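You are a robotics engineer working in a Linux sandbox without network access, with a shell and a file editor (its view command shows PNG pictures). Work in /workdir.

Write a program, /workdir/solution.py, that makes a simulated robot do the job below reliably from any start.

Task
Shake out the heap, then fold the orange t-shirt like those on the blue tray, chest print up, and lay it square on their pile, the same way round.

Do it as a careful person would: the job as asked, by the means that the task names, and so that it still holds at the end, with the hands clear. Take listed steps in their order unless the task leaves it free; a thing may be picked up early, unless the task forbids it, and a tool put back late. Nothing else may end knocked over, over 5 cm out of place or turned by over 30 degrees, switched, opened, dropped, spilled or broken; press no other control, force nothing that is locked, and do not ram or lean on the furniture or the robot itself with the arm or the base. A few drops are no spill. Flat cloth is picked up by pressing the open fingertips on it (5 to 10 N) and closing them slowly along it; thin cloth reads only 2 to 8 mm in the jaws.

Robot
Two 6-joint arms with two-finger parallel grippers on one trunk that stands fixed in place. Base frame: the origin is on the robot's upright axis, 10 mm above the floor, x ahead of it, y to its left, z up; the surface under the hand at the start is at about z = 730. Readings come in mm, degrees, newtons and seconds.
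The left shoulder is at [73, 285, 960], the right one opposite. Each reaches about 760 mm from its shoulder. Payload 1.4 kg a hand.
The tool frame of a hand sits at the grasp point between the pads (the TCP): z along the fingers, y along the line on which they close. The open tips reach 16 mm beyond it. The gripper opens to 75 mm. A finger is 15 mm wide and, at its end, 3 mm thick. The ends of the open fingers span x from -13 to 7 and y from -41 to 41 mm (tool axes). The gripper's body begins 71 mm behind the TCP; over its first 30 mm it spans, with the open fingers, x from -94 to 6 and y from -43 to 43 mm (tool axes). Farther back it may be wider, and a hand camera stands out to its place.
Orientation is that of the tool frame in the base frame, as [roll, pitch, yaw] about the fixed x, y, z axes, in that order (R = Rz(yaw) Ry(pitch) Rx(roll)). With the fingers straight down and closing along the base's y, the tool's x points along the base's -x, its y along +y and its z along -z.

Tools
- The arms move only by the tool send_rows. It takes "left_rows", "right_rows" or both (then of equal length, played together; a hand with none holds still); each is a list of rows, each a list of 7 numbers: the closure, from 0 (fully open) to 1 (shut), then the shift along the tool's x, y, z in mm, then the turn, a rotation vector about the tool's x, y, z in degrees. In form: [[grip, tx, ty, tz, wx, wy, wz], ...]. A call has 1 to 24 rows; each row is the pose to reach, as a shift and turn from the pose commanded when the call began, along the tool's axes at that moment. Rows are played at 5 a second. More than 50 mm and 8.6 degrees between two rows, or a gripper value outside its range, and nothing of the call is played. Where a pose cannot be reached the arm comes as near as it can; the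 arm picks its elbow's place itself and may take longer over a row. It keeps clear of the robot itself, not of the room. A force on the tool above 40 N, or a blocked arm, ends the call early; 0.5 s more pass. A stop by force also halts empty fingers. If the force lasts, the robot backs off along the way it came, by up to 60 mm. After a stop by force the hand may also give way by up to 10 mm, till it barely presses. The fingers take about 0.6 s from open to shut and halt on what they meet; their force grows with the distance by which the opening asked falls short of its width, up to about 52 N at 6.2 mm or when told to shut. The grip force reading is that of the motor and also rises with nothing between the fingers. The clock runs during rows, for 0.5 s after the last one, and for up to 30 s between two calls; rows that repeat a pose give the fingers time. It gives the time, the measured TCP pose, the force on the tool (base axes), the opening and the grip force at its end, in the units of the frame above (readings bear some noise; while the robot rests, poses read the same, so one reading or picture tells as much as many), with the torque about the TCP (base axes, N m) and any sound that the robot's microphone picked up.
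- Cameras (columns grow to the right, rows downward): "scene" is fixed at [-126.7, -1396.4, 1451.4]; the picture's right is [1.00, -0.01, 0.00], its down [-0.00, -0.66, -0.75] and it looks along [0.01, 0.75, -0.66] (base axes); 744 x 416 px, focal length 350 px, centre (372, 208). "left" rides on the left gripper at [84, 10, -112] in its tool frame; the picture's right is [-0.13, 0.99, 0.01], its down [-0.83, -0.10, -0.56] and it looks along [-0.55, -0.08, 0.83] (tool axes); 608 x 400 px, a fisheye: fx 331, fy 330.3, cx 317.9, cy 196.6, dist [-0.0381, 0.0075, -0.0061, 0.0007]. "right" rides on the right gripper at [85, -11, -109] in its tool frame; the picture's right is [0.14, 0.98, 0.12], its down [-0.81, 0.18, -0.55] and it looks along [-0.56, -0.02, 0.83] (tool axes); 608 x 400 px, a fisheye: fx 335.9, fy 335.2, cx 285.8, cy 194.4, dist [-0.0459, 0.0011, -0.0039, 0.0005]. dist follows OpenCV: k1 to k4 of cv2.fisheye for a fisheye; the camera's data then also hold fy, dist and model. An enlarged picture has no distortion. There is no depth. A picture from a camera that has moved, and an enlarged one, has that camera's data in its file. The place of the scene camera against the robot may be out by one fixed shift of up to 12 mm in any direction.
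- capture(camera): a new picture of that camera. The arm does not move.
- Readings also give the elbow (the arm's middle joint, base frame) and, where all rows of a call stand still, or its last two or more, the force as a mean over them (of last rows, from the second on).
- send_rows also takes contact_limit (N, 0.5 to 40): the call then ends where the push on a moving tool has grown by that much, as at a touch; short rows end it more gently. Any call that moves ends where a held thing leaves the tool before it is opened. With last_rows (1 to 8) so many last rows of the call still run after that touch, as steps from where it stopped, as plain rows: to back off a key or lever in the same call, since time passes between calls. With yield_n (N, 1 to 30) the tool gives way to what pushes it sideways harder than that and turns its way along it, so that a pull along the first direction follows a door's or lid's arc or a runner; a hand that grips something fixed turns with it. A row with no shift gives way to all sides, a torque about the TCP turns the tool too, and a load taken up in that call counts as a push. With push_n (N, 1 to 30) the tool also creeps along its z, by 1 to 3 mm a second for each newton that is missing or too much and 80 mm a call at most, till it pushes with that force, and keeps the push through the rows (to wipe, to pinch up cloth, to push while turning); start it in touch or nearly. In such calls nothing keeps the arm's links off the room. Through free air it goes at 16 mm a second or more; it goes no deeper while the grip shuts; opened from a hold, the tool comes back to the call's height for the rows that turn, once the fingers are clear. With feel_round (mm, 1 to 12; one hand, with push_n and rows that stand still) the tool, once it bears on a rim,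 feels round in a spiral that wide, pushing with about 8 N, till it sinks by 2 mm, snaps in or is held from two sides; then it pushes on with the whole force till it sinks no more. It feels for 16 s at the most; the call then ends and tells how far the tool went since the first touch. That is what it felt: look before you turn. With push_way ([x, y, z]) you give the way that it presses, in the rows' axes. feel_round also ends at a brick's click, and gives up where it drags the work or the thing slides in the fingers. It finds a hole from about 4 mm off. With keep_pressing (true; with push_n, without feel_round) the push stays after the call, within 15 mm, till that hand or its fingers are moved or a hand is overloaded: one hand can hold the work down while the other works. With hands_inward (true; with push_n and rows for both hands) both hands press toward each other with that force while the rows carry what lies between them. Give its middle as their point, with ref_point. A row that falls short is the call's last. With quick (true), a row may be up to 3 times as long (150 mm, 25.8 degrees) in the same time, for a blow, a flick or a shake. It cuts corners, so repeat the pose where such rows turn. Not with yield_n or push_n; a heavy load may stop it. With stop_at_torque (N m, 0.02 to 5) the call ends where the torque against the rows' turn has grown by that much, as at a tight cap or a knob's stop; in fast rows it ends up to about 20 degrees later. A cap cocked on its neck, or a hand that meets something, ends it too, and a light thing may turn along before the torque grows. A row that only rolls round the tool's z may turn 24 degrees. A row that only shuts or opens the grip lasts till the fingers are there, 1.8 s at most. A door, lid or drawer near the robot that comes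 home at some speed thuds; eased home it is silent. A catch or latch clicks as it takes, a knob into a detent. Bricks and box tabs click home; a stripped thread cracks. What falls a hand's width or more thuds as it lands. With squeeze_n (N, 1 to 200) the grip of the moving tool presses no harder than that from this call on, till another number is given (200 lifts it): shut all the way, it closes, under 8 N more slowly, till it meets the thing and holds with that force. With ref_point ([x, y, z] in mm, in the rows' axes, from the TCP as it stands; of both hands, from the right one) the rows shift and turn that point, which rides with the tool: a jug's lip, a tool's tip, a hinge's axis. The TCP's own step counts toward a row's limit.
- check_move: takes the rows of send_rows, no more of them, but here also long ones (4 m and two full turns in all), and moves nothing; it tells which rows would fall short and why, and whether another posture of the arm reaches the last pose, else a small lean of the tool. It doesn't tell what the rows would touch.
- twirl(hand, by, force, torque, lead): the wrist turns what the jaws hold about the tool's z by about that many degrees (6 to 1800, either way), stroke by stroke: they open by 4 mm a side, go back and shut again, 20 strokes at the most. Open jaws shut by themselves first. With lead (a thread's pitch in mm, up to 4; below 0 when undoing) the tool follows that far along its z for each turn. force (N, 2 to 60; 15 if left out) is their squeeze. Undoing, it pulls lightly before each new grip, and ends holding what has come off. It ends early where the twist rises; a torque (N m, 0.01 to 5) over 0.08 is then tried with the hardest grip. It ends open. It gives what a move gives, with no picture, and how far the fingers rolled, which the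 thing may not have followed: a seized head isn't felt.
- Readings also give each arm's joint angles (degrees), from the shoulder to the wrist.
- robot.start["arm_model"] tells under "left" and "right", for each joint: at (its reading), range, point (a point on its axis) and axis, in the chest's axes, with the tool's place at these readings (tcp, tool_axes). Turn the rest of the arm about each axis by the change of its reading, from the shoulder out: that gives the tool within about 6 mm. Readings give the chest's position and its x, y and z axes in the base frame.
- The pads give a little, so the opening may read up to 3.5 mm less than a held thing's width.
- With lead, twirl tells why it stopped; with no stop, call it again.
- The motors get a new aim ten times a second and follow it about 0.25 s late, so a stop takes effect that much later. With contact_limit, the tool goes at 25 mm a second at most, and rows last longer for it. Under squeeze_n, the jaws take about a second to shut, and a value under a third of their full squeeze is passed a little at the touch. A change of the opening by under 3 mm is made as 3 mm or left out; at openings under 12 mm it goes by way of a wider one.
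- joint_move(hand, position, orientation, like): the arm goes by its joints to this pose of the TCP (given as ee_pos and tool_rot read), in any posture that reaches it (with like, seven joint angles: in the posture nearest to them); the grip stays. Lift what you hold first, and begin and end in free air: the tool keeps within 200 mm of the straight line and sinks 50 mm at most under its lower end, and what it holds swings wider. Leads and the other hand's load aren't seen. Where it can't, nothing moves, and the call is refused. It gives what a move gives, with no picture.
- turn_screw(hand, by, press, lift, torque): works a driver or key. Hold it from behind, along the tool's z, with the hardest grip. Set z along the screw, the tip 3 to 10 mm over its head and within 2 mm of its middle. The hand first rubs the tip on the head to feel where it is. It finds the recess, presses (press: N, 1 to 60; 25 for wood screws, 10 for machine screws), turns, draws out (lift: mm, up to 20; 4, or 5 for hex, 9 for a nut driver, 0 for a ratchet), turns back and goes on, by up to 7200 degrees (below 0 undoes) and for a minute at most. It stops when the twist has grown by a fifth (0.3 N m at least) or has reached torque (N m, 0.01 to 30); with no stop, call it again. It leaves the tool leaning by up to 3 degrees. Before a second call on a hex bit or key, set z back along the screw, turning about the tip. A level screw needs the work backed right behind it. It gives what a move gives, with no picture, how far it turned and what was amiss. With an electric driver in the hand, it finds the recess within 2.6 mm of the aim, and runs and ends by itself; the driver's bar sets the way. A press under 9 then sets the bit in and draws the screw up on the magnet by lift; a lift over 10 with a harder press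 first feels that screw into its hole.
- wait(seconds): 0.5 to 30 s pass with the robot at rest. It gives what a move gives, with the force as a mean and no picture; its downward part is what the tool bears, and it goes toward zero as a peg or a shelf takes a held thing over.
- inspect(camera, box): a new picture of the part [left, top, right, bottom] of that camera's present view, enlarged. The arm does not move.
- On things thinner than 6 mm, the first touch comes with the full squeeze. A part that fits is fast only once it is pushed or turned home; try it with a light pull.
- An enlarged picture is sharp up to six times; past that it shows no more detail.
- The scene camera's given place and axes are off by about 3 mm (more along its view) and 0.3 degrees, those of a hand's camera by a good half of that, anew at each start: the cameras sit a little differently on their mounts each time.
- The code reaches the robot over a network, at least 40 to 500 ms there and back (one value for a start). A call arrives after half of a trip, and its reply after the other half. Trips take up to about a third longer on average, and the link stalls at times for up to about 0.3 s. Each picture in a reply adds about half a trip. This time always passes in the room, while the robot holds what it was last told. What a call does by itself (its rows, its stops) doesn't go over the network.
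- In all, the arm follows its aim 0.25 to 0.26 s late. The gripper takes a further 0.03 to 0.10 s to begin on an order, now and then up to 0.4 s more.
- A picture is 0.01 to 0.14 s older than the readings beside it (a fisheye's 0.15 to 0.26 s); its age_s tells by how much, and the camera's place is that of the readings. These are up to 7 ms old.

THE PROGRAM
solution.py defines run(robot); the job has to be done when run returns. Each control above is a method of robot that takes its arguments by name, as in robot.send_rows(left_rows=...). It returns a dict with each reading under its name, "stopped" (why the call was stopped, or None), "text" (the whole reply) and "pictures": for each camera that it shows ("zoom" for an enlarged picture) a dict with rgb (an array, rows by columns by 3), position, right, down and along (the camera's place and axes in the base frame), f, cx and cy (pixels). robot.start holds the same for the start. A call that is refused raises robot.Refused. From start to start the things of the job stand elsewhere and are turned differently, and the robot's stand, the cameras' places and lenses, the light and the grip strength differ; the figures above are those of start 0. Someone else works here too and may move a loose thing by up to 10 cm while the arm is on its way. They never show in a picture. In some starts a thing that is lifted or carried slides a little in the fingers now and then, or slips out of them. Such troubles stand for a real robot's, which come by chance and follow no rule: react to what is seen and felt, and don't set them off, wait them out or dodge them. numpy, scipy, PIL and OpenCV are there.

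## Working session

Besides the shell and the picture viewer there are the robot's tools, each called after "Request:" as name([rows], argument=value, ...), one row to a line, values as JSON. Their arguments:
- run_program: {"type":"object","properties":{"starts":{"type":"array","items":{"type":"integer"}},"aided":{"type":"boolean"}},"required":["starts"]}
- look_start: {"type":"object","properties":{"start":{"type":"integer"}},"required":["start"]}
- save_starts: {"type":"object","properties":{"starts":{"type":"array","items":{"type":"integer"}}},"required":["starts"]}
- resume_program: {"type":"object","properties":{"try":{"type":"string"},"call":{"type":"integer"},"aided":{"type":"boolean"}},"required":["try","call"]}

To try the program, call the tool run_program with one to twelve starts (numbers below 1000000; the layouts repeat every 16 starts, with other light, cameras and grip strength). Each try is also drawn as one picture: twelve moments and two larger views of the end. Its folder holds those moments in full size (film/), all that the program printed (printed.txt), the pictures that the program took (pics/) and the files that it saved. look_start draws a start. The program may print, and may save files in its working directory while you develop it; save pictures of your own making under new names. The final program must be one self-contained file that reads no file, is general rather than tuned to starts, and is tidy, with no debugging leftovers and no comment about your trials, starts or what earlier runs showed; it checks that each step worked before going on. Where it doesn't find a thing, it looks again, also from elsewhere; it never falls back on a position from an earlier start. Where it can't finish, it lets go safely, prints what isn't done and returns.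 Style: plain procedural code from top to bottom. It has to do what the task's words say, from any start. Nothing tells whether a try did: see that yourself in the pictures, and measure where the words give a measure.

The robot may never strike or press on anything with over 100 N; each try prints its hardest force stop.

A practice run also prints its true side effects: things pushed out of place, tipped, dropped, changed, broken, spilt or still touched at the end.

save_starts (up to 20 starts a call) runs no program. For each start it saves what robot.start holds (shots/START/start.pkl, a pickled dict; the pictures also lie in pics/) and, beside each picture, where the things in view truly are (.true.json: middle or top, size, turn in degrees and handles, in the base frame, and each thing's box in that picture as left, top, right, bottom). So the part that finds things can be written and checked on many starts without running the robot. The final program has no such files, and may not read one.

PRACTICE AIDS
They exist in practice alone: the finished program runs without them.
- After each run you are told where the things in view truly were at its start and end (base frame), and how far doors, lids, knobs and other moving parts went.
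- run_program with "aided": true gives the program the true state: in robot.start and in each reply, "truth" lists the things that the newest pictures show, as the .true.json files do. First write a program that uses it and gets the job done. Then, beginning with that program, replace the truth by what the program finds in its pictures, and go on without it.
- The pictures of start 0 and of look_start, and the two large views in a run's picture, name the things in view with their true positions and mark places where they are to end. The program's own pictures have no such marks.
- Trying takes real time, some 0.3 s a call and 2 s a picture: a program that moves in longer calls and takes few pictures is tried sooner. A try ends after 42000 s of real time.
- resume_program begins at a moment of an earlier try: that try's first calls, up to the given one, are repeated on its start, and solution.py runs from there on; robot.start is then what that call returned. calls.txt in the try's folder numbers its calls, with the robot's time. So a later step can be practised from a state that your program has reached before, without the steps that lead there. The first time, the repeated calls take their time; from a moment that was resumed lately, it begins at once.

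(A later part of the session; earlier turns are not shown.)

```bash
cd /workdir && cat src/c_hand.py src/f_fold.py
```

```text
# ---------------------------------------------------------------- looking at the table

OVERVIEW = np.array([[15, 25, 42, 86, -30, -95], [0, 25, 42, 86, 42, 95], [-15, 25, 42, 86, 10, 95], [-15, -5, 70, 86, 0, 95]], float)
PARKED = np.array([-15.0, -15, 70, 86, 0, 60])
OVER_THE_TRAY = np.array([20.0, 15, 42, 84, -18, -112])


def from_above(rig, views, height):
    """The views joined at this height over the table, and where they all show orange cloth."""
    points = at_height(MAP_POINTS, rig["table_z"] + height)
    rgb, best = np.zeros(MAP_SHAPE + (3,), np.uint8), np.zeros(MAP_SHAPE)
    bare = np.zeros(MAP_SHAPE, bool)
    for view in views:
        cam = true_camera(view, rig["errors"][view["hand"]])
        pixels = project(cam, points)
        free = sample(view["free"], pixels, cv2.INTER_NEAREST) > 0
        picture = sample(cam["rgb"], pixels)
        worth = free * (cam["position"][2] - points[..., 2]) / length(points - cam["position"])
        rgb[worth > best] = picture[worth > best]
        best = np.maximum(best, worth)
        bare |= free & ~grow((orangeness(cv2.blur(picture, (2, 2))) > 0.2) | ~free, 8)
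    return rgb, ndimage.binary_fill_holes(orangeness(rgb) > 0.2) & ndimage.binary_fill_holes(~bare & (best > 0))


def look(rig):
    """Raises both hands, takes their pictures of the table (from other places after a miss), and finds the tray in them."""
    right = OVERVIEW + rig["misses"] % 3 * np.array([-4, -5, 6, 0, 0, 0])
    left, views = right * MIRROR, []
    left[2] = OVER_THE_TRAY + [heading(rig["tray"][:2] - FOOT["left"][:2]), 0, 0, 0, 0, 0]
    for postures in zip(left, right):
        travel(rig, {hand: np.r_[q, 1] for hand, q in zip(HANDS, postures)}, rest=1)
        views += [take_view(rig, hand) for hand in HANDS]
    if any(holds(rig, hand) for hand in HANDS):
        raise Trouble("cloth is caught in a hand")
    locate_tray(rig, views)
    return views


# ---------------------------------------------------------------- handling cloth

def route(*legs):
    """Rows along a start and further corner points, each of these with its longest step in mm."""
    rows = [np.asarray(legs[0], float)]
    for goal, step in legs[1:]:
        rows += list(np.linspace(rows[-1], goal, int(length(goal - rows[-1]).max() / step) + 2)[1:])
    return np.array(rows)


def up(heights):
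    return np.asarray(heights, float)[..., None, None] * [0, 0, 1.0]


def on_table(rig, depth, along, height=0.0):
    """Points so far from the table's near edge, along it to the left, and above the cloth on it."""
    points = np.stack(np.broadcast_arrays(rig["room"][0] + np.asarray(depth), along, rig["table_z"] + 3 + np.asarray(height)), -1)
    return points @ turn(2, rig["table_yaw"]).T


def table_coordinates(rig, points):
    return points[..., :2] @ turn(2, rig["table_yaw"])[:2, :2] - [rig["room"][0], 0]


def way_up(rig, hands, spots):
    """Four rows that lead up from spots near the table, the last ones toward the middle of the arm's reach."""
    if spots[:, 2].min() > rig["table_z"] + 170:
        return np.array([spots] * 4)
    outward = spots[:, :2] - [FOOT[hand][:2] for hand in hands]
    inward = at_height(unit(outward) * np.clip((450 - length(outward)) / 200, -1, 1)[:, None], 0)
    return spots + up([20, 55, 110, 170]) + np.array([0, 0, 10, 30])[:, None, None] * inward


def plan_carry(rig, hands, path, ridges, leans=0.0, held=None, grip_firmness=0.3, sweeps=(0.0, 0.0), stiffness=0.0, either_way=True):
    """Attitudes along a path [row, hand, xyz] from the pinch to the release, with the ways there and away.
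    The ridges of cloth should run toward the given headings, and the fingers lean by leans (degrees toward x and y).
    The hands come down beside their spots by sweeps."""
    ends = np.pad(np.arange(len(path)), 4, mode="edge")
    ridges, leans = np.broadcast_to(ridges, path.shape[:2])[ends], np.broadcast_to(leans, path.shape[:2] + (2,))[ends]
    path = np.vstack([way_up(rig, hands, path[0] + at_height(sweeps, 0))[::-1], path, way_up(rig, hands, path[-1])])
    weights = np.ones(path.shape) * [0.06, 0.04, 0.03 + 0.3 * stiffness]
    weights[3:5] = [grip_firmness, 0.08, 3.0] if held is None else 1.0
    outward = heading(path[4] - [FOOT[hand] for hand in hands]) if held is None else held[:, 0]
    offsets = wrap(ridges[0] - outward, 180 if either_way else 360)
    choices = [[a] if held is not None or abs(a) < 50 or not either_way else [a, a - 180 * np.sign(a)] for a in offsets]
    plans = []
    for choice in itertools.product(*choices):
        yaws = ridges - ridges[0] + outward + choice
        wish = np.stack([yaws, (leans * direction(yaws)).sum(-1), (leans * direction(yaws + 90)).sum(-1)], -1)
        if held is not None:
            wish[:5] = held
        plans.append(plan_attitudes(rig, hands, path, wish, weights, stiffness))
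    angles = min(plans, key=lambda plan: plan[1])[0]
    room = margins(rig, hands, path, angles).min(-1)
    if room.min() < -28 or (held is None and room[4] < -8):
        raise Trouble("the hands cannot go the way that is needed")
    return {"hands": hands, "path": path, "angles": angles}


def follow(rig, plan, rows, closures=1.0, shifts=0.0, forces=0.0):
    """Plays these rows of a plan."""
    path, axes = plan["path"][rows] + shifts, attitude(*np.moveaxis(plan["angles"][rows], -1, 0))
    closures, forces = np.broadcast_to(closures, len(path)), np.broadcast_to(forces, path.shape)
    play(rig, {hand: [np.r_[motor_joints(rig, hand, path[k, i], axes[k, i], forces[k, i]), closures[k]] for k in range(len(path))]
               for i, hand in enumerate(plan["hands"])})


def travel(rig, goals, rest=0):
    """Takes both arms to their goals through free air, by way of the parked postures where they would meet."""
    parked = {"left": np.r_[PARKED * MIRROR, 1], "right": np.r_[PARKED, 1]}
    goals = {**parked, **goals}
    ways = [[goals], [{**goals, "left": parked["left"]}, goals], [{**goals, "right": parked["right"]}, goals],
            [{**rig["aim"], "left": parked["left"]}, parked, goals], [{**rig["aim"], "right": parked["right"]}, parked, goals]]
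    gaps = [min(arm_gap(*(np.linspace(a[hand], b[hand], 22)[1:-1] for hand in HANDS)) for a, b in zip([rig["aim"]] + way, way)) for way in ways]
    for stop in ways[np.argmax(np.minimum(gaps, 20))]:
        go(rig, stop, rest)


def approach(rig, plan, closure):
    travel(rig, {hand: np.r_[motor_joints(rig, hand, plan["path"][0, i], attitude(*plan["angles"][0, i])), closure]
                 for i, hand in enumerate(plan["hands"])})


def holds(rig, hand):
    return rig["aim"][hand][6] == 1 and rig["reply"][hand + "_grip_width"] > 0.8


def pinch(rig, plan, opening=50.0, force=7.0, rows=4):
    """Presses the open fingertips on the cloth and closes them along it.
    Where a hand comes down beside its spot, one finger pins the cloth and the other sweeps all its layers up against it."""
    closure = 1 - opening / 75
    approach(rig, plan, closure)
    pushes = force * np.r_[np.zeros(5), 0.3, 0.65, 1, np.linspace(1.2, 0.85, rows), 0.85]
    closures = np.r_[np.full(7, closure), np.linspace(closure, 0.8, rows + 1), 1]
    shares = np.r_[np.ones(4), np.linspace(1, 0, rows + 1), 0][:, None, None]
    closing = {key: np.vstack([plan[key][1:4], plan[key][4] + shares * (plan[key][3] - plan[key][4]) * used])
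               for key, used in (("path", [1, 1, 0]), ("angles", 1))}
    closing["path"][3] += up(7)
    follow(rig, {**plan, **closing}, slice(None), closures, forces=up(-pushes))
    if not all(holds(rig, hand) for hand in plan["hands"]):
        raise Trouble("the fingers caught nothing")


def set_down(rig, plan, first=5, opening=36.0, strokes=0):
    """Follows the rest of a plan, lets go so many strokes before its end and lifts the hands clear."""
    last = len(plan["path"]) - 5 - strokes
    rows = [*range(first, last + 1), last]
    follow(rig, plan, rows + [last, *range(last, len(plan["path"]))], [1] * len(rows) + [1 - opening / 75] * (6 + strokes))


def let_go_safely(rig):
    """Opens the hands; cloth that is in the air is first lowered onto the free part of the table."""
    for tries_left in (2, 1, 0):
        try:
            heights = {hand: fingertips(rig, hand)[2] - rig["table_z"] for hand in HANDS}
            bearer = [hand for hand in HANDS if holds(rig, hand) and heights[hand] > 40 and tries_left][-1:]
            go(rig, {hand: np.r_[rig["aim"][hand][:6], 1 if hand in bearer else 0.55] for hand in HANDS}, rest=1)
            apart = 20 * (arm_gap(rig["aim"]["left"], rig["aim"]["right"]) < 80)
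            go(rig, {hand: rig["aim"][hand] + [side * apart, -20 * (heights[hand] < 250), 0, 0, 0, 0, 0] for hand, side in zip(HANDS, (1, -1))})
            if bearer:
                along = -40 if bearer == ["left"] else -300
                path = route(on_table(rig, 150, [along], 640), (on_table(rig, 280, [0.3 * along - 110], 90), 70))
                plan = plan_carry(rig, bearer, path, heading(path - FOOT[bearer[0]]), grip_firmness=0.06)
                approach(rig, plan, 1)
                set_down(rig, plan, 4)
            hold_still(rig)
            return
        except Trouble as trouble:
            print("While letting go:", trouble)


# ---------------------------------------------------------------- folding

# Friction of cloth on the table, and how far a shirt that is drawn along by its hem drifts toward the robot.
FRICTION, DRIFT = 0.5, 9.0
# The y where both hands reach the collar, and the tray's radius of gyration.
COLLAR_Y, TRAY_GYRATION = -340.0, 200.0
# The way to the pile: shares of the turn and of the height, then distance beyond the place of release and share of the shirt's length.
LIFT = np.array([[0, 0, 0.02, 0.08, 0.19, 0.34, 0.52, 0.7, 0.85, 0.95], [0, 0.12, 0.34, 0.58, 0.8, 0.95, 1, 1, 1, 1]])
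TRAIL = ((125, 1.17), (155, 1.17), (196, 1.17), (250, 1.18), (285, 1.18), (270, 1.03), (225, 0.76), (158, 0.53), (86, 0.33), (26, 0.17), (0, 0.05))
# Turn, tilt and side of the left and the right hand at four stations of that way.
FLIP = np.array([[0, 42, -12, -6, 3, -12], [0, 35, 15, 0, -8, 15], [0, 35, 65, 10, -8, 70], [5, 35, 40, 35, 20, 55]])
# A smoothing stroke on the pile: distance from its middle, height, outward pull and push.
STROKE = np.array([[78, 45, 0, 0], [78, 12, 0, 0], [78, -2, 0, 2], [90, -2, 1, 2.5], [104, -2, 2, 2.5], [115, -2, 2, 2], [119, 12, 0, 0], [115, 45, 0, 0]])


def carry(rig, path, ridges, leans=0.0, strokes=0, sweeps=(0.0, 0.0), stiffness=0.0, **how):
    """Pinches the cloth with both hands at the path's first row and lets go so many strokes before its last."""
    plan = plan_carry(rig, HANDS, path, ridges, leans, sweeps=sweeps, stiffness=stiffness)
    pinch(rig, plan, **how)
    set_down(rig, plan, strokes=strokes)


def stroked(path, way, distance):
    """The path with two more rows, on which the opened fingers stroke the pinched edge flat."""
    return np.vstack([path, [path[-1] + at_height(share * distance * direction(way), rise) for share, rise in ((0.5, 0), (1, 4))]])


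def fold_near_side(rig, sight, pose, line):
    """Turns the near sleeve and hem corner over onto the shirt's back, about a line so far from its middle at the shoulder and the hem."""
    candidates = np.array([spot_on_shirt(sight, pose, SLEEVE_GRIP - shift * np.array([0.8, 0.6])) for shift in range(0, 90, 8)])
    sleeve = candidates[np.argmax(np.minimum(table_coordinates(rig, candidates)[:, 0], 24) + np.minimum(candidates[:, 0], TRUNK[0] + 50))]
    grips = unplaced(pose, np.array([spot_on_shirt(sight, pose, HEM_GRIP), sleeve]))
    lines = np.interp(grips[:, 1], FAR_GRIPS[:, 1], line + [13, 8])
    radii = grips[:, 0] - lines
    path = [at_height(placed(pose, grips), rig["table_z"] + 3)]
    for out, rise in ((0.93, 0.2), (0.75, 0.5), (0.45, 0.8), (0.1, 0.97), (-0.2, 0.92), (-0.5, 0.72), (-0.75, 0.45), (-0.92, 0.2), (-1, 0)):
        xy = placed(pose, np.c_[lines + out * radii + 8 * (1 - out), grips[:, 1] + [5, 0]])
        path.append(at_height(xy, rig["table_z"] + np.array([16, 22]) + rise * (radii - 15)))
    path = stroked(np.array(path), pose[2] - 90, 40)
    carry(rig, path, pose[2], np.linspace(0, 30, len(path))[:, None, None] * direction(pose[2] - 90), 2, opening=44)


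def near_side_grips(strip):
    """Spots at the hem and at the shoulder on the near side of the lengthwise folded shirt."""
    return placed(strip["pose"], np.c_[strip["sides"][1, [-3, 2]] - 18, [strip["length"] - 40, 85]])


def pull_nearer(rig, strip):
    """Draws the lengthwise folded shirt by its near side to the table's near right corner."""
    spots = at_height(near_side_grips(strip), rig["table_z"] + 4)
    hem = on_table(rig, 365 - rig["room"][0], min(35, left_end(rig) - 45), 14)
    shoulder = hem - (length(spots[0] - spots[1]) + 4) * at_height(direction(82), 0)
    shoulder[0] += max(25 - table_coordinates(rig, shoulder)[0], 0)
    path = route(spots, (spots + up(12), 20), (np.array([hem, shoulder]), 55))
    carry(rig, path, heading(path[:, :1] - path[:, 1:]), stiffness=0.1, opening=46)


def fold_in_half(rig, strip, wanted):
    """Lifts the hem, draws the shirt along till its collar is within both hands' reach, and lays the hem on the shoulders."""
    pose, free = strip["pose"], strip["length"] - 30
    spots = at_height(placed(pose, np.c_[strip["sides"][::-1, -1] + [-24, 24], [free, free]]), rig["table_z"] + 4)
    ahead = at_height(direction(pose[2]), 0)
    goal = COLLAR_Y - spots[:, 1].mean()
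    lying = free + FRICTION * 280 - np.sqrt((FRICTION * 280) ** 2 + 280 ** 2 + 2 * FRICTION * 280 * free)
    top = goal - (2 * wanted - 8 - free) + lying + FRICTION * lying * np.arccosh(1 + 280 / (FRICTION * lying))
    radius = (free - 90) / 2
    way = list(route((0, 0, 0), (np.array([0, 0, 25]), 30), (np.array([0.3 * top, 0, 150]), 65), (np.array([top, 0, 280]), 50)))
    way += [(top, 0, 280), ((top + goal + radius) / 2, DRIFT / 2, 280)]
    way += [(goal + radius * (1 - out), DRIFT, 24 + rise * (radius - 24))
            for out, rise in ((0, 0.95), (0.2, 0.88), (0.45, 0.7), (0.68, 0.48), (0.86, 0.26), (0.97, 0.08), (1, 0))]
    path = stroked(spots + (np.array(way) @ turn(2, pose[2]).T)[:, None], pose[2] + 180, 45)
    carry(rig, path, pose[2] + 90, -np.linspace(7, 30, len(path))[:, None, None] * ahead[:2], 2, 25 * ahead, 0.1, opening=60)


def push_tray(rig, cost):
    """Pushes the tray by its left or right rim, with the shut left hand, to the pose of least cost."""
    pushes = []
    for side, ahead, slant in itertools.product((1, -1), range(-160, 161, 10), range(-16, 17, 4)):
        contact, way = np.array([side * (rig["room"][10] / 2 + 4), ahead]), slant - 90 * side
        yaws = rig["tray"][2] + np.degrees(contact[::-1] @ direction(way - 90) / TRAY_GYRATION ** 2) * np.arange(0, 180, 6)
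        steps = 6 * direction(yaws + way)
        poses = np.c_[rig["tray"][:2] + np.cumsum(steps, 0) - steps[0], yaws, np.ones(len(yaws))]
        path = np.vstack([placed(poses[:1], contact + [side * 24, 0]), placed(poses, contact)])
        fine = (np.abs(length(path - FOOT["left"][:2]) - 430) < 188) & (table_coordinates(rig, path)[..., 1] < rig["room"][3] - 8)
        costs = np.where(np.cumprod(fine)[1:], cost(poses) + 0.1 * abs(slant), np.inf)
        last = np.argmin(costs)
        pushes.append((costs[last], path[:last + 2], np.r_[yaws[0], yaws[:last + 1]] - 90 * side, poses[2 * last // 3]))
    _, path, ways, on_its_way = min(pushes, key=lambda push: push[0])
    plan = plan_carry(rig, ["left"], at_height(path, rig["table_z"] + 2), ways[:, None] + 90, 15 * direction(ways)[:, None])
    approach(rig, plan, 1)
    follow(rig, plan, [1, 2, 3, 4, 4], forces=up([0, 0, 0, -1, -1]))
    rig["tray"], rows = on_its_way, [*range(5, len(path) + 4), -5, -5, -5]
    follow(rig, plan, rows, forces=at_height(7 * direction(np.r_[ways[1:], [ways[-1]] * 3]) * np.minimum(np.arange(len(rows)) / 3, 1)[:, None], -1)[:, None])
    follow(rig, plan, slice(-5, None), shifts=at_height(-12 * direction(ways[-1]), 0))


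def tray_shift(poses, home):
    """How far the tray is from a pose, in mm; a degree counts as two."""
    return length((poses - home) * [1, 1, 2, 0])


def pile_strain(rig, poses):
    """By how much the pile is too far for the right hand (mm) and too much turned for the left wrist (two for a degree)."""
    pose = pile_pose(rig)
    spots = placed(poses, unplaced(rig["tray"], placed(pose, [[105, 35], [-80, rig["size"][0] - 15]])))
    twist = wrap(heading(spots[..., 1, :] - FOOT["left"][:2]) + 180 - pose[2] - poses[..., 2] + rig["tray"][2])
    return np.maximum(reach(rig, "right", spots[..., 0, :]) - 698, 0) + 2 * np.maximum(twist - 20, 0)


def shift_tray(rig, lack):
    """Pushes the tray just so far as is needed, and remembers where it stood."""
    if rig["tray_home"] is None:
        rig["tray_home"] = rig["tray"]
    push_tray(rig, lambda poses: lack(poses) + 0.1 * tray_shift(poses, rig["tray_home"]))


def put_tray_back(rig):
    """Pushes the tray back to where it stood; tells whether it is there."""
    for tries_left in range(5, -1, -1):
        if rig["tray_home"] is None:
            return True
        try:
            look(rig)
            if tray_shift(rig["tray"], rig["tray_home"]) < 42 - 6 * tries_left:
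                rig["tray_home"] = None
            elif tries_left:
                push_tray(rig, lambda poses: tray_shift(poses, rig["tray_home"]))
        except Trouble as trouble:
            print(trouble)
            let_go_safely(rig)
    return rig["tray_home"] is None


def lay_on_pile(rig, packet):
    """Hangs the folded shirt by its fold, turns its front away from the robot, swings it out and lays it on the pile, collar first."""
    pile, across, hang = rig["pile"], (packet["width"] / 2 - 60) * np.array([1, -1]), packet["length"] + 5
    spots = at_height(placed(packet["pose"], np.c_[across, [packet["length"] - 30] * 2]), rig["table_z"] + 5)
    end = (pile["length"] + packet["length"]) / 2 - 11
    trail = [at_height(placed(pile["pose"], np.c_[-across - [10, -4], [end - ahead] * 2]), rig["table_z"] + PILE_HEIGHT + rise * hang) for ahead, rise in TRAIL]
    path = swing(spots, at_height(trail[0], spots[0, 2]), LIFT[0]) + up(LIFT[1] * (trail[0] - spots)[0, 2])
    path = stroked(np.vstack([path, trail]), pile["pose"][2] + np.array([-12, 12]), 45)
    turns, tilts, sides = np.array([np.interp(range(len(path)), [0, 6, 14, 20], column) for column in FLIP.T]).reshape(2, 3, -1).transpose(1, 2, 0)
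    ridges = np.unwrap(heading(path[:, 1] - path[:, 0]), period=360)[:, None] + turns
    leans = tilts[..., None] * direction(ridges) + sides[..., None] * direction(ridges + 90)
    plan = plan_carry(rig, HANDS, path, ridges, leans, sweeps=25 * direction(ridges[0] + 90), stiffness=0.2, either_way=False)
    pinch(rig, plan, opening=58, force=9)
    set_down(rig, plan, strokes=2)


def smooth(rig, offset):
    """Strokes the shirt, whose shoulders lie so far beside the pile's, from its middle to both sides, at four places along it."""
    pose, stations = pile_pose(rig), np.linspace([62, 100], rig["pile"]["length"] - 35, 4)
    out, height, pull, press = np.tile(STROKE, (len(stations), 1)).T
    down = np.repeat(stations, len(STROKE), 0)
    spots = np.stack([np.outer(out, [-1, 1]) + np.clip(offset, -25, 20) * (1 - down / 400), down], -1)
    outward = direction(pose[2] + np.array([-90, 90]))
    path = at_height(placed(pose, spots), rig["table_z"] + PILE_HEIGHT + height[:, None])
    plan = plan_carry(rig, HANDS, path, heading(path - FEET), -25 * outward, grip_firmness=0.06)
    approach(rig, plan, 1)
    follow(rig, plan, slice(1, None), forces=np.pad(at_height(pull[:, None, None] * outward, -press[:, None]), [(3, 4), (0, 0), (0, 0)]))
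```

```bash
cd /workdir && cat src/d_find.py src/e_unfold.py
```

```text
# ---------------------------------------------------------------- recognising the shirt

# Half of the flat shirt's outline in mm, across from its middle and down from the collar's tips.
HALF_OUTLINE = np.array([[0, 19], [73, 0], [95, 19], [207, 60], [362, 165], [287, 292], [242, 277], [243, 420], [243, 680], [0, 680]], float)
HEM = HALF_OUTLINE[8]
COLLAR_OUTLINE = np.vstack([HALF_OUTLINE[2:0:-1] * [-1, 1], HALF_OUTLINE[:4]])
HEM_CORNER = HEM - [[0, 160], [0, 0], [160, 0]]
PRINT_MIDDLE, PRINT_SIZE = np.array([0.0, 193.0]), np.array([180.0, 62.0])
PILE_HEIGHT = 44.0
# Where the flat shirt is pinched; the places for folding the far side are measured from the fold.
SHOULDER_GRIP, SLEEVE_GRIP, HEM_GRIP = np.array([[200.0, 80.0], [335.0, 172.0], [224.0, 660.0]])
FAR_GRIPS = np.array([[8.0, 60.0], [22.0, 658.0]])
# How much each edge counts in placing the outline, for it where it shows, and against it where it lies beside the cloth.
EDGE_WEIGHTS = np.array([1, 2, 1, 0.3, 0.3, 0.5, 1, 1, 0.2])
EVIDENCE = np.array([0.8, 0.3, 1, 0.5, 0.5, 0.3, 1.2, 2, 1.2])
COUNTER_EVIDENCE = np.array([0.2, 0.1, 0.3, 0.1, 0.1, 0.1, 0.6, 0.8, 0.2])


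def outline_samples(corners):
    """Points every 10 mm along an outline, their outward normals, and the edges that they lie on."""
    steps = np.diff(corners, axis=0)
    counts = np.maximum(length(steps) // 10, 1).astype(int)
    edges = np.repeat(np.arange(len(steps)), counts)
    shares = np.concatenate([(np.arange(count) + 0.5) / count for count in counts])
    return corners[edges] + shares[:, None] * steps[edges], unit(steps[edges, ::-1] * [1, -1]), edges


SAMPLES, NORMALS, EDGES = outline_samples(HALF_OUTLINE)


def lookup(image, xy):
    pixels = np.clip(np.round(to_map(xy)).astype(int), 0, np.array(MAP_SHAPE[::-1]) - 1)
    return image[pixels[..., 1], pixels[..., 0]]


def distance_field(mask):
    """For each place its distance outside the mask in mm, and the direction away from the mask."""
    outside, inside = (cv2.distanceTransform(m.astype(np.uint8), cv2.DIST_L2, 0) for m in (~mask, mask))
    distance = cv2.GaussianBlur(outside - inside + mask - 0.5, (0, 0), 1.5) * MAP_MM
    return np.dstack([distance, unit(-np.dstack(np.gradient(distance)))])


def placed(pose, points):
    """Where points of the flat shirt lie. A pose is the collar's place, the heading to the hem, and the side (1 or -1)."""
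    pose, points = np.asarray(pose)[..., None, :], np.atleast_2d(points)
    return pose[..., :2] + points[..., 1:] * direction(pose[..., 2]) + points[..., :1] * direction(pose[..., 2] + 90 * pose[..., 3])


def unplaced(pose, xy):
    pose = np.asarray(pose)[..., None, :]
    return np.stack([((xy - pose[..., :2]) * direction(pose[..., 2] + angle * pose[..., 3])).sum(-1) for angle in (90, 0)], -1)


def tray_corners(rig, poses=None):
    return placed(rig["tray"] if poses is None else poses, np.array([[-1, -1], [1, -1], [1, 1], [-1, 1]]) * rig["room"][10:12] / 2)


def matches(field, poses, points, normals, tolerance):
    """How well each point of an outline lies on the silhouette (0 to 1), where it is, and the field there."""
    xy = placed(poses, points)
    there = lookup(field, xy)
    agreement = ((placed(poses, points + normals) - xy) * there[..., 1:]).sum(-1)
    return np.exp(-0.5 * (there[..., 0] / tolerance) ** 2) * np.clip((agreement - 0.55) / 0.3, 0, 1), xy, there


def refine(field, poses, points, normals, weights, tolerances, inertia=0.3):
    """Shifts and turns the poses till the outline lies on the silhouette."""
    poses = np.array(poses, float)
    for tolerance in tolerances:
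        match, xy, there = matches(field, poses, points, normals, tolerance)
        pivot = np.average(xy, -2, weights)
        arms = (xy - pivot[..., None, :]) / 150
        J = np.stack([there[..., 1], there[..., 2], arms[..., 0] * there[..., 2] - arms[..., 1] * there[..., 1]], -2)
        weighted = J * (match * weights)[..., None, :]
        step = -np.linalg.solve(weighted @ np.swapaxes(J, -1, -2) + inertia * np.eye(3), weighted @ there[..., :1])[..., 0]
        angle, lever = np.degrees(step[..., 2] / 150), poses[..., :2] - pivot
        poses[..., :2] = pivot + step[..., :2] + length(lever)[..., None] * direction(heading(lever) + angle)
        poses[..., 2] += angle
    return poses


def outside_print(points):
    return length(np.maximum(np.abs(points - PRINT_MIDDLE) - PRINT_SIZE / 2, 0))


def find_side(rig, sight):
    """Fits one side of the flat shirt to the silhouette, trying each of its corners as that of the hem.
    Returns the best pose and how much speaks for it."""
    rim, field, top = sight["rim"], sight["field"].copy(), grow(map_polygon(rig["table"]), -6)
    field[~top, 1:] = 0
    cover = lookup(ndimage.gaussian_filter(sight["shirt"] * 1.0, 12), rim)
    corners = rim[(cover == ndimage.minimum_filter1d(cover, 9, mode="wrap")) & (cover < max(0.42, cover.min() + 0.01))]
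    poses = [[*corner - placed([0, 0, way, side], HEM)[0], way, side]
             for corner in corners for side in (1, -1) for way in range(45 - 90 * side, 316 - 90 * side, 6)]
    poses = refine(field, poses, SAMPLES, NORMALS, EDGE_WEIGHTS[EDGES], (25, 20, 15, 12, 10, 8, 8))
    match, xy, there = matches(field, poses, SAMPLES, NORMALS, 14)
    members = np.eye(len(EDGE_WEIGHTS))[EDGES] / np.bincount(EDGES)
    shown = np.where(lookup(top, xy), match, 0.6 * (there[..., 0] < 70)) @ members @ EVIDENCE
    astray = np.clip(np.abs(there[..., 0]) / 80 - 0.25, 0, 1) @ members @ COUNTER_EVIDENCE
    best = np.argmax(shown - astray + 0.1 * poses[:, 3])
    return poses[best], shown[best]


def find_part(sight, pose, corners):
    """The pose near this one that suits a part of the outline best, and how well that part shows (0 to 1)."""
    points, normals, _ = outline_samples(corners)
    poses = [np.r_[place, pose[2:]] for place in placed(pose, np.mgrid[-48:49:12, -20:21:20].reshape(2, -1).T)]
    poses = refine(sight["field"], poses, points, normals, np.ones(len(points)), (20, 14, 10, 8, 6, 6))
    shown = matches(sight["field"], poses, points, normals, 7)[0].mean(-1)
    return poses[np.argmax(shown)], shown.max()


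def side_lines(mask, pose, stations):
    """How far across the cloth begins and ends between these stations along the shirt."""
    across, down = unplaced(pose, MAP_POINTS[mask]).T
    return np.array(ndimage.extrema(across, np.digitize(down, stations), range(1, len(stations)))[:2])


def recognise(rig, sight):
    """The spread shirt's pose, the pose by its near hem corner alone, how much speaks for them, and whether it lies flat:
    along the table with its collar to the right, and with its near side and sleeve spread out."""
    pose, evidence = find_side(rig, sight)
    (collar, collar_shown), (hem, hem_shown) = (find_part(sight, pose, part) for part in (COLLAR_OUTLINE, HEM_CORNER))
    flat = pose[3] > 0 and min(collar_shown, hem_shown) > 0.65
    if flat:
        diagonal = placed(hem, HEM)[0] - collar[:2]
        pose = np.r_[collar[:2], heading(diagonal) - heading(HEM[::-1]), 1]
        sleeve, _, *side = side_lines(sight["shirt"], pose, [100, 250, *range(320, 560, 20)])[1] - HEM[0]
        room = table_coordinates(rig, placed(pose, [HEM[0], 170]))[0, 0]
        flat = (abs(wrap(pose[2] - 90)) < 25 and abs(wrap(collar[2] - pose[2])) < 9 and abs(length(diagonal) - length(HEM)) < 55
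                and sleeve > min(55, room - 15) and -55 < min(side) and max(side) < 30)
    return pose, hem, evidence, flat


def locate_tray(rig, views):
    """Brings the tray's pose up to date, by the place where its outline has blue inside and none outside."""
    rgb = from_above(rig, views, rig["room"][12])[0]
    blueness = np.log(cv2.blur(rgb, (2, 2)) + 6.0) @ [-0.6, -0.4, 1.0]
    region = grow(map_polygon(tray_corners(rig)), 120) & map_polygon(rig["table"]) & rgb.any(-1) & (orangeness(rgb) < 0.1)
    blue = np.interp(blueness, np.percentile(blueness[region], [60, 95]), [-1, 1]) * (orangeness(rgb) < 0.1) * rgb.any(-1)
    points, normals, _ = outline_samples(unplaced(rig["tray"], tray_corners(rig))[[0, 1, 2, 3, 0]])
    for step, count in ((10.0, 12), (3.0, 5), (1.0, 4)):
        field, steps = ndimage.gaussian_filter(blue, max(step / 4, 1)), np.arange(-count, count + 1) * step
        poses = rig["tray"] + np.stack(np.meshgrid(steps, steps, steps / 3.5, 0), -1).reshape(-1, 4)
        inner, outer = (lookup(field, placed(poses, points + out * (1 + 0.8 * step) * normals)) for out in (-1, 1))
        rig["tray"] = poses[np.argmax((inner - outer).sum(-1))]


def find_print(rgb, mask):
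    """The points of the dark blue print on orange cloth."""
    tint, red = (cv2.GaussianBlur(layer, (0, 0), 0.7) for layer in (orangeness(rgb), rgb[..., 0] * 1.0))
    return MAP_POINTS[grow(mask & rgb.any(-1), -10) & (tint < 0.62 * np.median(tint[mask])) & (red < np.median(red[mask]))]


def find_shirt(rig, views):
    """The silhouette of the shirt on the table, the part of it that can be pinched, its rim and its print; or None."""
    rgb, cloth = from_above(rig, views, 7.0)
    table, tray = map_polygon(rig["table"]), map_polygon(tray_corners(rig))
    shirt = largest_blob(grow(grow(cloth & ~grow(tray, -4) & grow(table, 15), -4), 4))
    free = grow(shirt, -8 * min(rig["misses"], 3)) & grow(table, -5) & ~grow(tray, 5)
    if (free & ~grow(tray, 45)).sum() < 200:
        return None
    rim = from_map(max(cv2.findContours(shirt.astype(np.uint8), cv2.RETR_EXTERNAL, cv2.CHAIN_APPROX_NONE)[0], key=len)[::5, 0])
    return {"shirt": shirt, "free": free, "field": distance_field(shirt), "rim": rim, "print": find_print(rgb, shirt)}


def measure(mask, way):
    """The pose of a folded shirt whose collar points against the heading way, its size, and its two sides every 10 mm."""
    points = MAP_POINTS[mask]
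    pose = np.r_[points.mean(0), way, 1]
    for _ in range(4):
        top, bottom = np.percentile(unplaced(pose, points)[:, 1], [0.05, 99.5])
        stations = np.arange(top + 65, max(bottom - 25, top + 120), 10)
        sides = side_lines(mask, pose, stations)
        slope, middle = np.polyfit(stations[1:] - 5 - top, sides.mean(0), 1)
        pose = np.r_[placed(pose, [middle, top])[0], pose[2] + np.degrees(slope), 1]
    width = np.median(sides[1] - sides[0])
    return {"pose": pose, "length": bottom - top, "width": width, "sides": sides, "fill": len(points) * MAP_MM ** 2 / (bottom - top - 20) / max(width, 1)}


def find_pile(rig, views):
    """The pile's size, pose and print, and the tray's pose; the collar is at the end that is less square."""
    rgb, cloth = from_above(rig, views, PILE_HEIGHT - 2)
    mask = largest_blob(grow(grow(cloth & from_above(rig, views, 20.0)[1] & map_polygon(tray_corners(rig)), -4), 4))
    if mask.sum() < 5000:
        raise Trouble("the pile on the tray is not in sight")
    way = rig["tray"][2]
    down = MAP_POINTS[mask] @ direction(way)
    pile = measure(mask, way if (down < down.min() + 25).sum() < (down > down.max() - 25).sum() else way + 180)
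    return {**pile, "print": unplaced(pile["pose"], find_print(rgb, mask)), "tray": rig["tray"]}


def pile_pose(rig):
    """The pose of the pile, which goes along with the tray."""
    pose, tray = rig["pile"]["pose"], rig["pile"]["tray"]
    return np.r_[placed(rig["tray"], unplaced(tray, pose[:2]))[0], pose[2] + rig["tray"][2] - tray[2], 1]


def pile_height(rig, views):
    """The height over the table at which the views of the print on top of the pile agree best."""
    heights = np.arange(15, 110, 2.0)
    patch = placed(pile_pose(rig), PRINT_MIDDLE + np.mgrid[-100:101:2, -60:61:2].reshape(2, -1).T)
    points = at_height([patch] * len(heights), rig["table_z"] + heights[:, None])
    details = []
    for view in views:
        tint = orangeness(view["cam"]["rgb"])
        cloth = cv2.erode(view["free"] * (cv2.blur(tint, (15, 15)) > 0.12), np.ones((13, 13)))
        details.append(sample((tint - cv2.GaussianBlur(tint, (0, 0), 3)) * cloth, project(true_camera(view, rig["errors"][view["hand"]]), points)))
    return heights[np.argmax(sum((a * b).sum(1) for a, b in itertools.combinations(details, 2)))]


def judge_top_shirt(rig, views):
    """How far the top shirt's shoulders lie beside the pile's, and the most by which its edges, print or collar are off those below."""
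    pile, pose = rig["pile"], pile_pose(rig)
    rgb, cloth = from_above(rig, views, PILE_HEIGHT + 10)
    stack = largest_blob(grow(grow(cloth & grow(map_polygon(tray_corners(rig)), 100), -4), 4))
    letters = unplaced(pose, find_print(rgb, stack))
    if len(letters) <= 0.6 * len(pile["print"]):
        return 0.0, np.inf
    across, down = unplaced(pose, MAP_POINTS[stack]).T
    overhangs = np.array([-across.min(), across.max(), -down.min(), down.max()]) - [pile["width"] / 2, pile["width"] / 2, 0, pile["length"]]
    shift = letters.mean(0) - pile["print"].mean(0)
    slant = np.polyfit(*letters.T, 1)[0] - np.polyfit(*pile["print"].T, 1)[0]
    note("SQUARE", overhangs, shift, np.degrees(slant).round(1), len(letters), len(pile["print"]), letters.std(0), pile["print"].std(0))
    offset = 0.8 * (overhangs[1] - overhangs[0]) + 140 * slant
    return offset, max(*overhangs, *np.abs(shift), 1.2 * abs(offset), abs(shift[0] + PRINT_MIDDLE[1] * slant))


def spot_on_shirt(sight, pose, point):
    """Where a point of the flat shirt lies, going by the outline round it."""
    weights = np.exp(-(length(SAMPLES - point) / 130) ** 2)
    return placed(refine(sight["field"], pose, SAMPLES, NORMALS, weights, (20, 14, 10, 8), inertia=1.0), point)[0]


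def shows_print(sight, pose):
    return (outside_print(unplaced(pose, sight["print"])) < 25).sum() > max(120, 0.6 * len(sight["print"]))


def tip_spot(sight, score):
    """A spot just inside the cloth's point of highest score, and the heading in which that tip points."""
    points = MAP_POINTS[sight["free"]]
    tip = points[np.argmax(score[sight["free"]])]
    out = unit(tip - points[length(points - tip) < 80].mean(0))
    return np.r_[tip - 27 * out, heading(out)]


def out_of_reach(rig, hand, xy):
    return np.maximum(reach(rig, hand, xy) - 676, 0)


def spot_near(rig, sight, hand, xy):
    """The nearest spot that lies well on the cloth and on the table, and that this hand reaches."""
    spots = MAP_POINTS[sight["free"]]
    outside = np.maximum(lookup(sight["field"], spots)[:, 0] + 15, lookup(distance_field(map_polygon(rig["table"])), spots)[:, 0] + 18)
    return spots[np.argmin(length(spots - xy[:2]) + 12 * out_of_reach(rig, hand, spots) + 5 * np.maximum(outside, 0))]


def end_spot(rig, sight, hand, way):
    """A spot at the cloth's end toward this heading, and the heading in which that end points."""
    spot = tip_spot(sight, MAP_POINTS @ direction(way))
    return np.r_[spot_near(rig, sight, hand, spot), spot[2]]


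def sharpest_tip(rig, sight):
    """A spot at the narrowest tip that the right hand reaches."""
    score = -ndimage.gaussian_filter(sight["shirt"] * 1.0, 20) - out_of_reach(rig, "right", MAP_POINTS) / 20
    return spot_near(rig, sight, "right", tip_spot(sight, score))


# ---------------------------------------------------------------- shaking out

# The hands' way with the hanging shirt: share of the distance from the table's near edge, and height.
SHAKE = ((1, 580), (1, 480), (1, 600), (0.9, 480), (0.7, 590), (0.45, 575), (0.2, 560), (0.05, 545), (0, 520))
BRING = ((1, 580), (0.85, 580), (0.55, 575), (0.25, 560), (0.05, 545), (0, 520))
LAY = ((0, 480), (0, 425), (0, 360), (0, 290), (0.03, 220), (0.12, 160), (0.26, 110), (0.42, 70), (0.58, 45), (0.74, 30), (0.88, 28),
       (0.97, 28), (1, 26))
MOST_SHAKES = 9


def free_length(rig, poses=None):
    """The length of the table to the right of the tray."""
    return table_coordinates(rig, tray_corners(rig, poses))[..., 1].min(-1) - rig["room"][2]


def left_end(rig):
    """How far to the left the shirt may lie."""
    return min(rig["room"][2] + free_length(rig) - 25, 200)


def shake_with_one_hand(rig, spot, height=3.0, **how):
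    """Lifts the shirt clear of the table by one spot, shakes it and lays it down lengthwise."""
    spot = at_height(spot, rig["table_z"] + height)[None]
    high, low = np.array([[[360.0, -450, 1570]], [[360.0, -450, 1445]]])
    first, last = np.array([[75.0, -550]]), np.array([[360.0, min(left_end(rig), 120) - 20]])
    while reach(rig, "right", on_table(rig, *last[0])) > 695:
        last -= [8, 3]
    above, touching, down = (on_table(rig, *(first + share * (last - first)).T, height) for share, height in ((0, 725), (0.2, 590), (1, 25)))
    path = route(spot, (spot + up(60), 70), (at_height(0.6 * spot + 0.4 * high, spot[:, 2] + 330), 130), (low - up(100), 130), (high, 80),
                 (low, 130), (high, 130), (low, 130), (high, 130), (above, 65), (touching, 70), (down, 110))
    ridges = heading(path - FOOT["right"]) - np.interp(path[..., 2], [1000, 1500], [0, 80])
    plan = plan_carry(rig, ["right"], path, ridges, grip_firmness=0.06)
    pinch(rig, plan, **how)
    set_down(rig, plan)


def abreast(rig, depth, height, span, shift):
    """Places for the left and the right hand, side by side over the free part of the table."""
    return on_table(rig, depth, (rig["room"][2] + left_end(rig)) / 2 + shift + np.array([span, -span]) / 2, height)


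def swing(start, goal, shares):
    """Rows for two hands that turn the line between them rather than shorten it."""
    shares = np.asarray(shares)[:, None]
    a, b = start[0] - start[1], goal[0] - goal[1]
    spans = length(a[:2]) + shares * (length(b[:2]) - length(a[:2]))
    lines = np.c_[direction(heading(a) + shares[:, 0] * wrap(heading(b) - heading(a))) * spans, a[2] + shares * (b[2] - a[2])]
    middles = start.mean(0) + shares * (goal.mean(0) - start.mean(0))
    return np.stack([middles + lines / 2, middles - lines / 2], 1)


def lift_and_stretch(rig, spots, ridges, expected, raised, shift, sweeps):
    """Lifts the shirt by two spots and parts the hands till it is taut; returns their attitudes and the distance that keeps it so."""
    spots = at_height(spots[:, :2] - sweeps, rig["table_z"] + 3)
    span = min(length(spots[0] - spots[1]), 720)
    path = swing(spots, abreast(rig, 100, 0, span, shift), [0, 0, 0.1, 0.25, 0.45, 0.65, 0.85, 1])
    path = path + np.array([0, 0.1, 0.27, 0.45, 0.63, 0.8, 0.92, 1])[:, None, None] * at_height(np.zeros((2, 2)), 580 + raised)
    lines = np.unwrap(heading(path[:, 0] - path[:, 1]), period=360)[[*range(8), 7], None]
    span = np.clip(expected + 65, span + 65, span + 140)
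    path = np.vstack([path, [abreast(rig, 100, 580 + raised, span, shift)]])
    twists = np.clip(wrap(ridges - lines[0], 180), -70, 20) * np.linspace(1, 0, len(path))[:, None]
    plan = plan_carry(rig, HANDS, path, lines + twists, grip_firmness=0.1, sweeps=sweeps, either_way=False)
    pinch(rig, plan)
    while True:
        follow(rig, plan, slice(5, -4))
        reached = length((fingertips(rig, "left") - fingertips(rig, "right"))[:2])
        if span - reached > 28 or span > 830:
            return plan["angles"][-5], reached - 0.3 * (span - reached)
        span += 90
        path = np.array([abreast(rig, 100, 580 + raised, span - less, shift) for less in (90, 0)])
        plan = plan_carry(rig, HANDS, path, lines[-1], held=plan["angles"][-5])


def shake_with_both_hands(rig, spots, ridges, expected=700.0, hem=(0, 0), farthest=655.0, sweep=0.0, depth=510.0, way=SHAKE):
    """Shakes the shirt out by two spots, lowers it past the table's near edge and draws it up over that, away from the robot.
    A hand at the hem sweeps both layers in from the near side, and is held a little higher, so that the collar hangs flat."""
    order = np.argsort(-spots[:, 1])
    spots, ridges, hem = spots[order], np.broadcast_to(ridges, 2)[order], np.array(hem)[order]
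    raised, shift = 45.0 * hem, 25.0 * (hem[0] - hem[1])
    held, span = lift_and_stretch(rig, spots, ridges, expected, raised, shift, sweep * hem[:, None] * direction(ridges + 90))
    near, far = np.maximum(200 - abreast(rig, 0, 0, span, shift)[:, 0], -40), np.full(2, depth)
    for _ in range(60):
        near += 2 * (length((abreast(rig, near, 0, span, shift) - FEET)[:, :2]) < 215)
        far -= 4 * np.array([reach(rig, hand, spot) > farthest for hand, spot in zip(HANDS, abreast(rig, far, 0, span, shift))])
    far = np.minimum(far, far.min() + 50)
    path = [abreast(rig, near + share * (100 - near), height + raised, span, shift) for share, height in way]
    path += [abreast(rig, near + share * (far - near), height + raised * (1 - share), span, shift) for share, height in LAY]
    set_down(rig, plan_carry(rig, HANDS, np.array(path), rig["table_yaw"] + 90, held=held), 4)


def shake_again(rig, sight, state):
    """Makes the shake that suits how the shirt lies, and tells how it should lie then: in a long "bunch",
    such a bunch "reversed" with its hem to the right, "spread" from two hands, or on its front with the far side "folded" in."""
    rig["shakes"] = rig["shakes"] + 1 if state in ("spread", "folded") else 0
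    ends = np.array([end_spot(rig, sight, hand, rig["table_yaw"] + way) for hand, way in zip(HANDS, (63, -117))])
    spot = ends[1] if state in ("bunch", "reversed", "packet") else sharpest_tip(rig, sight)
    if state == "bunch" and length(ends[0, :2] - ends[1, :2]) > 570 - 30 * rig["repeats"]:
        shake_with_both_hands(rig, ends, ends[:, 2])
        return "spread"
    if rig["shakes"]:
        pose, hem_pose, evidence, flat = recognise(rig, sight)
        note("FIT", round(evidence, 1), pose, hem_pose, flat, len(sight["print"]), shows_print(sight, pose))
        if flat and shows_print(sight, pose) and rig["shakes"] <= MOST_SHAKES:
            places = FAR_GRIPS + [rig["size"][1] / 2, 0]
            spots = np.array([spot_on_shirt(sight, *pair) for pair in zip((pose, hem_pose), places)])
            shake_with_both_hands(rig, spots, pose[2], length(places[1] - places[0]), (0, 1), 720, depth=478.0, way=BRING)
            return "folded"
        corner = tip_spot(sight, -length(MAP_POINTS - placed(pose, HEM + [70, 110])[0]))[:2]
        hem, hem_from_right = (spot_near(rig, sight, hand, corner) for hand in HANDS)
        shoulder = spot_near(rig, sight, "right", spot_on_shirt(sight, pose, SHOULDER_GRIP))
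        wide_open = flat or sight["shirt"].sum() * MAP_MM ** 2 > 240000
        likely = evidence > (2.8 if pose[2] < 76 else 5.4)
        promising = pose[3] > 0 and rig["shakes"] < (MOST_SHAKES if wide_open else 4 if likely else 0)
        if promising and length(hem - corner) < 70 and hem[1] > shoulder[1] + 100 and length(hem - shoulder) > 400:
            shake_with_both_hands(rig, np.array([shoulder, hem]), heading(hem - shoulder), length(HEM_GRIP - SHOULDER_GRIP), (0, 1), 695, 22.0)
            return "spread"
        if rig["shakes"] > 5:
            shake_with_one_hand(rig, shoulder)
            return "reversed"
        if length(hem_from_right - corner) < 70:
            spot = hem_from_right
    shake_with_one_hand(rig, spot)
    return "bunch"


def far_fold(sight, pose):
    """How far the folded far side lies from the shirt's middle, at the shoulder and at the hem, and how crooked it is."""
    stations = np.arange(70, 650, 20)
    edge = -side_lines(sight["shirt"], pose, stations)[0]
    line = np.polyfit(stations[1:] - 10, edge, 1)
    return np.polyval(line, [60, 665]), np.abs(edge - np.polyval(line, stations[1:] - 10)).max()
```

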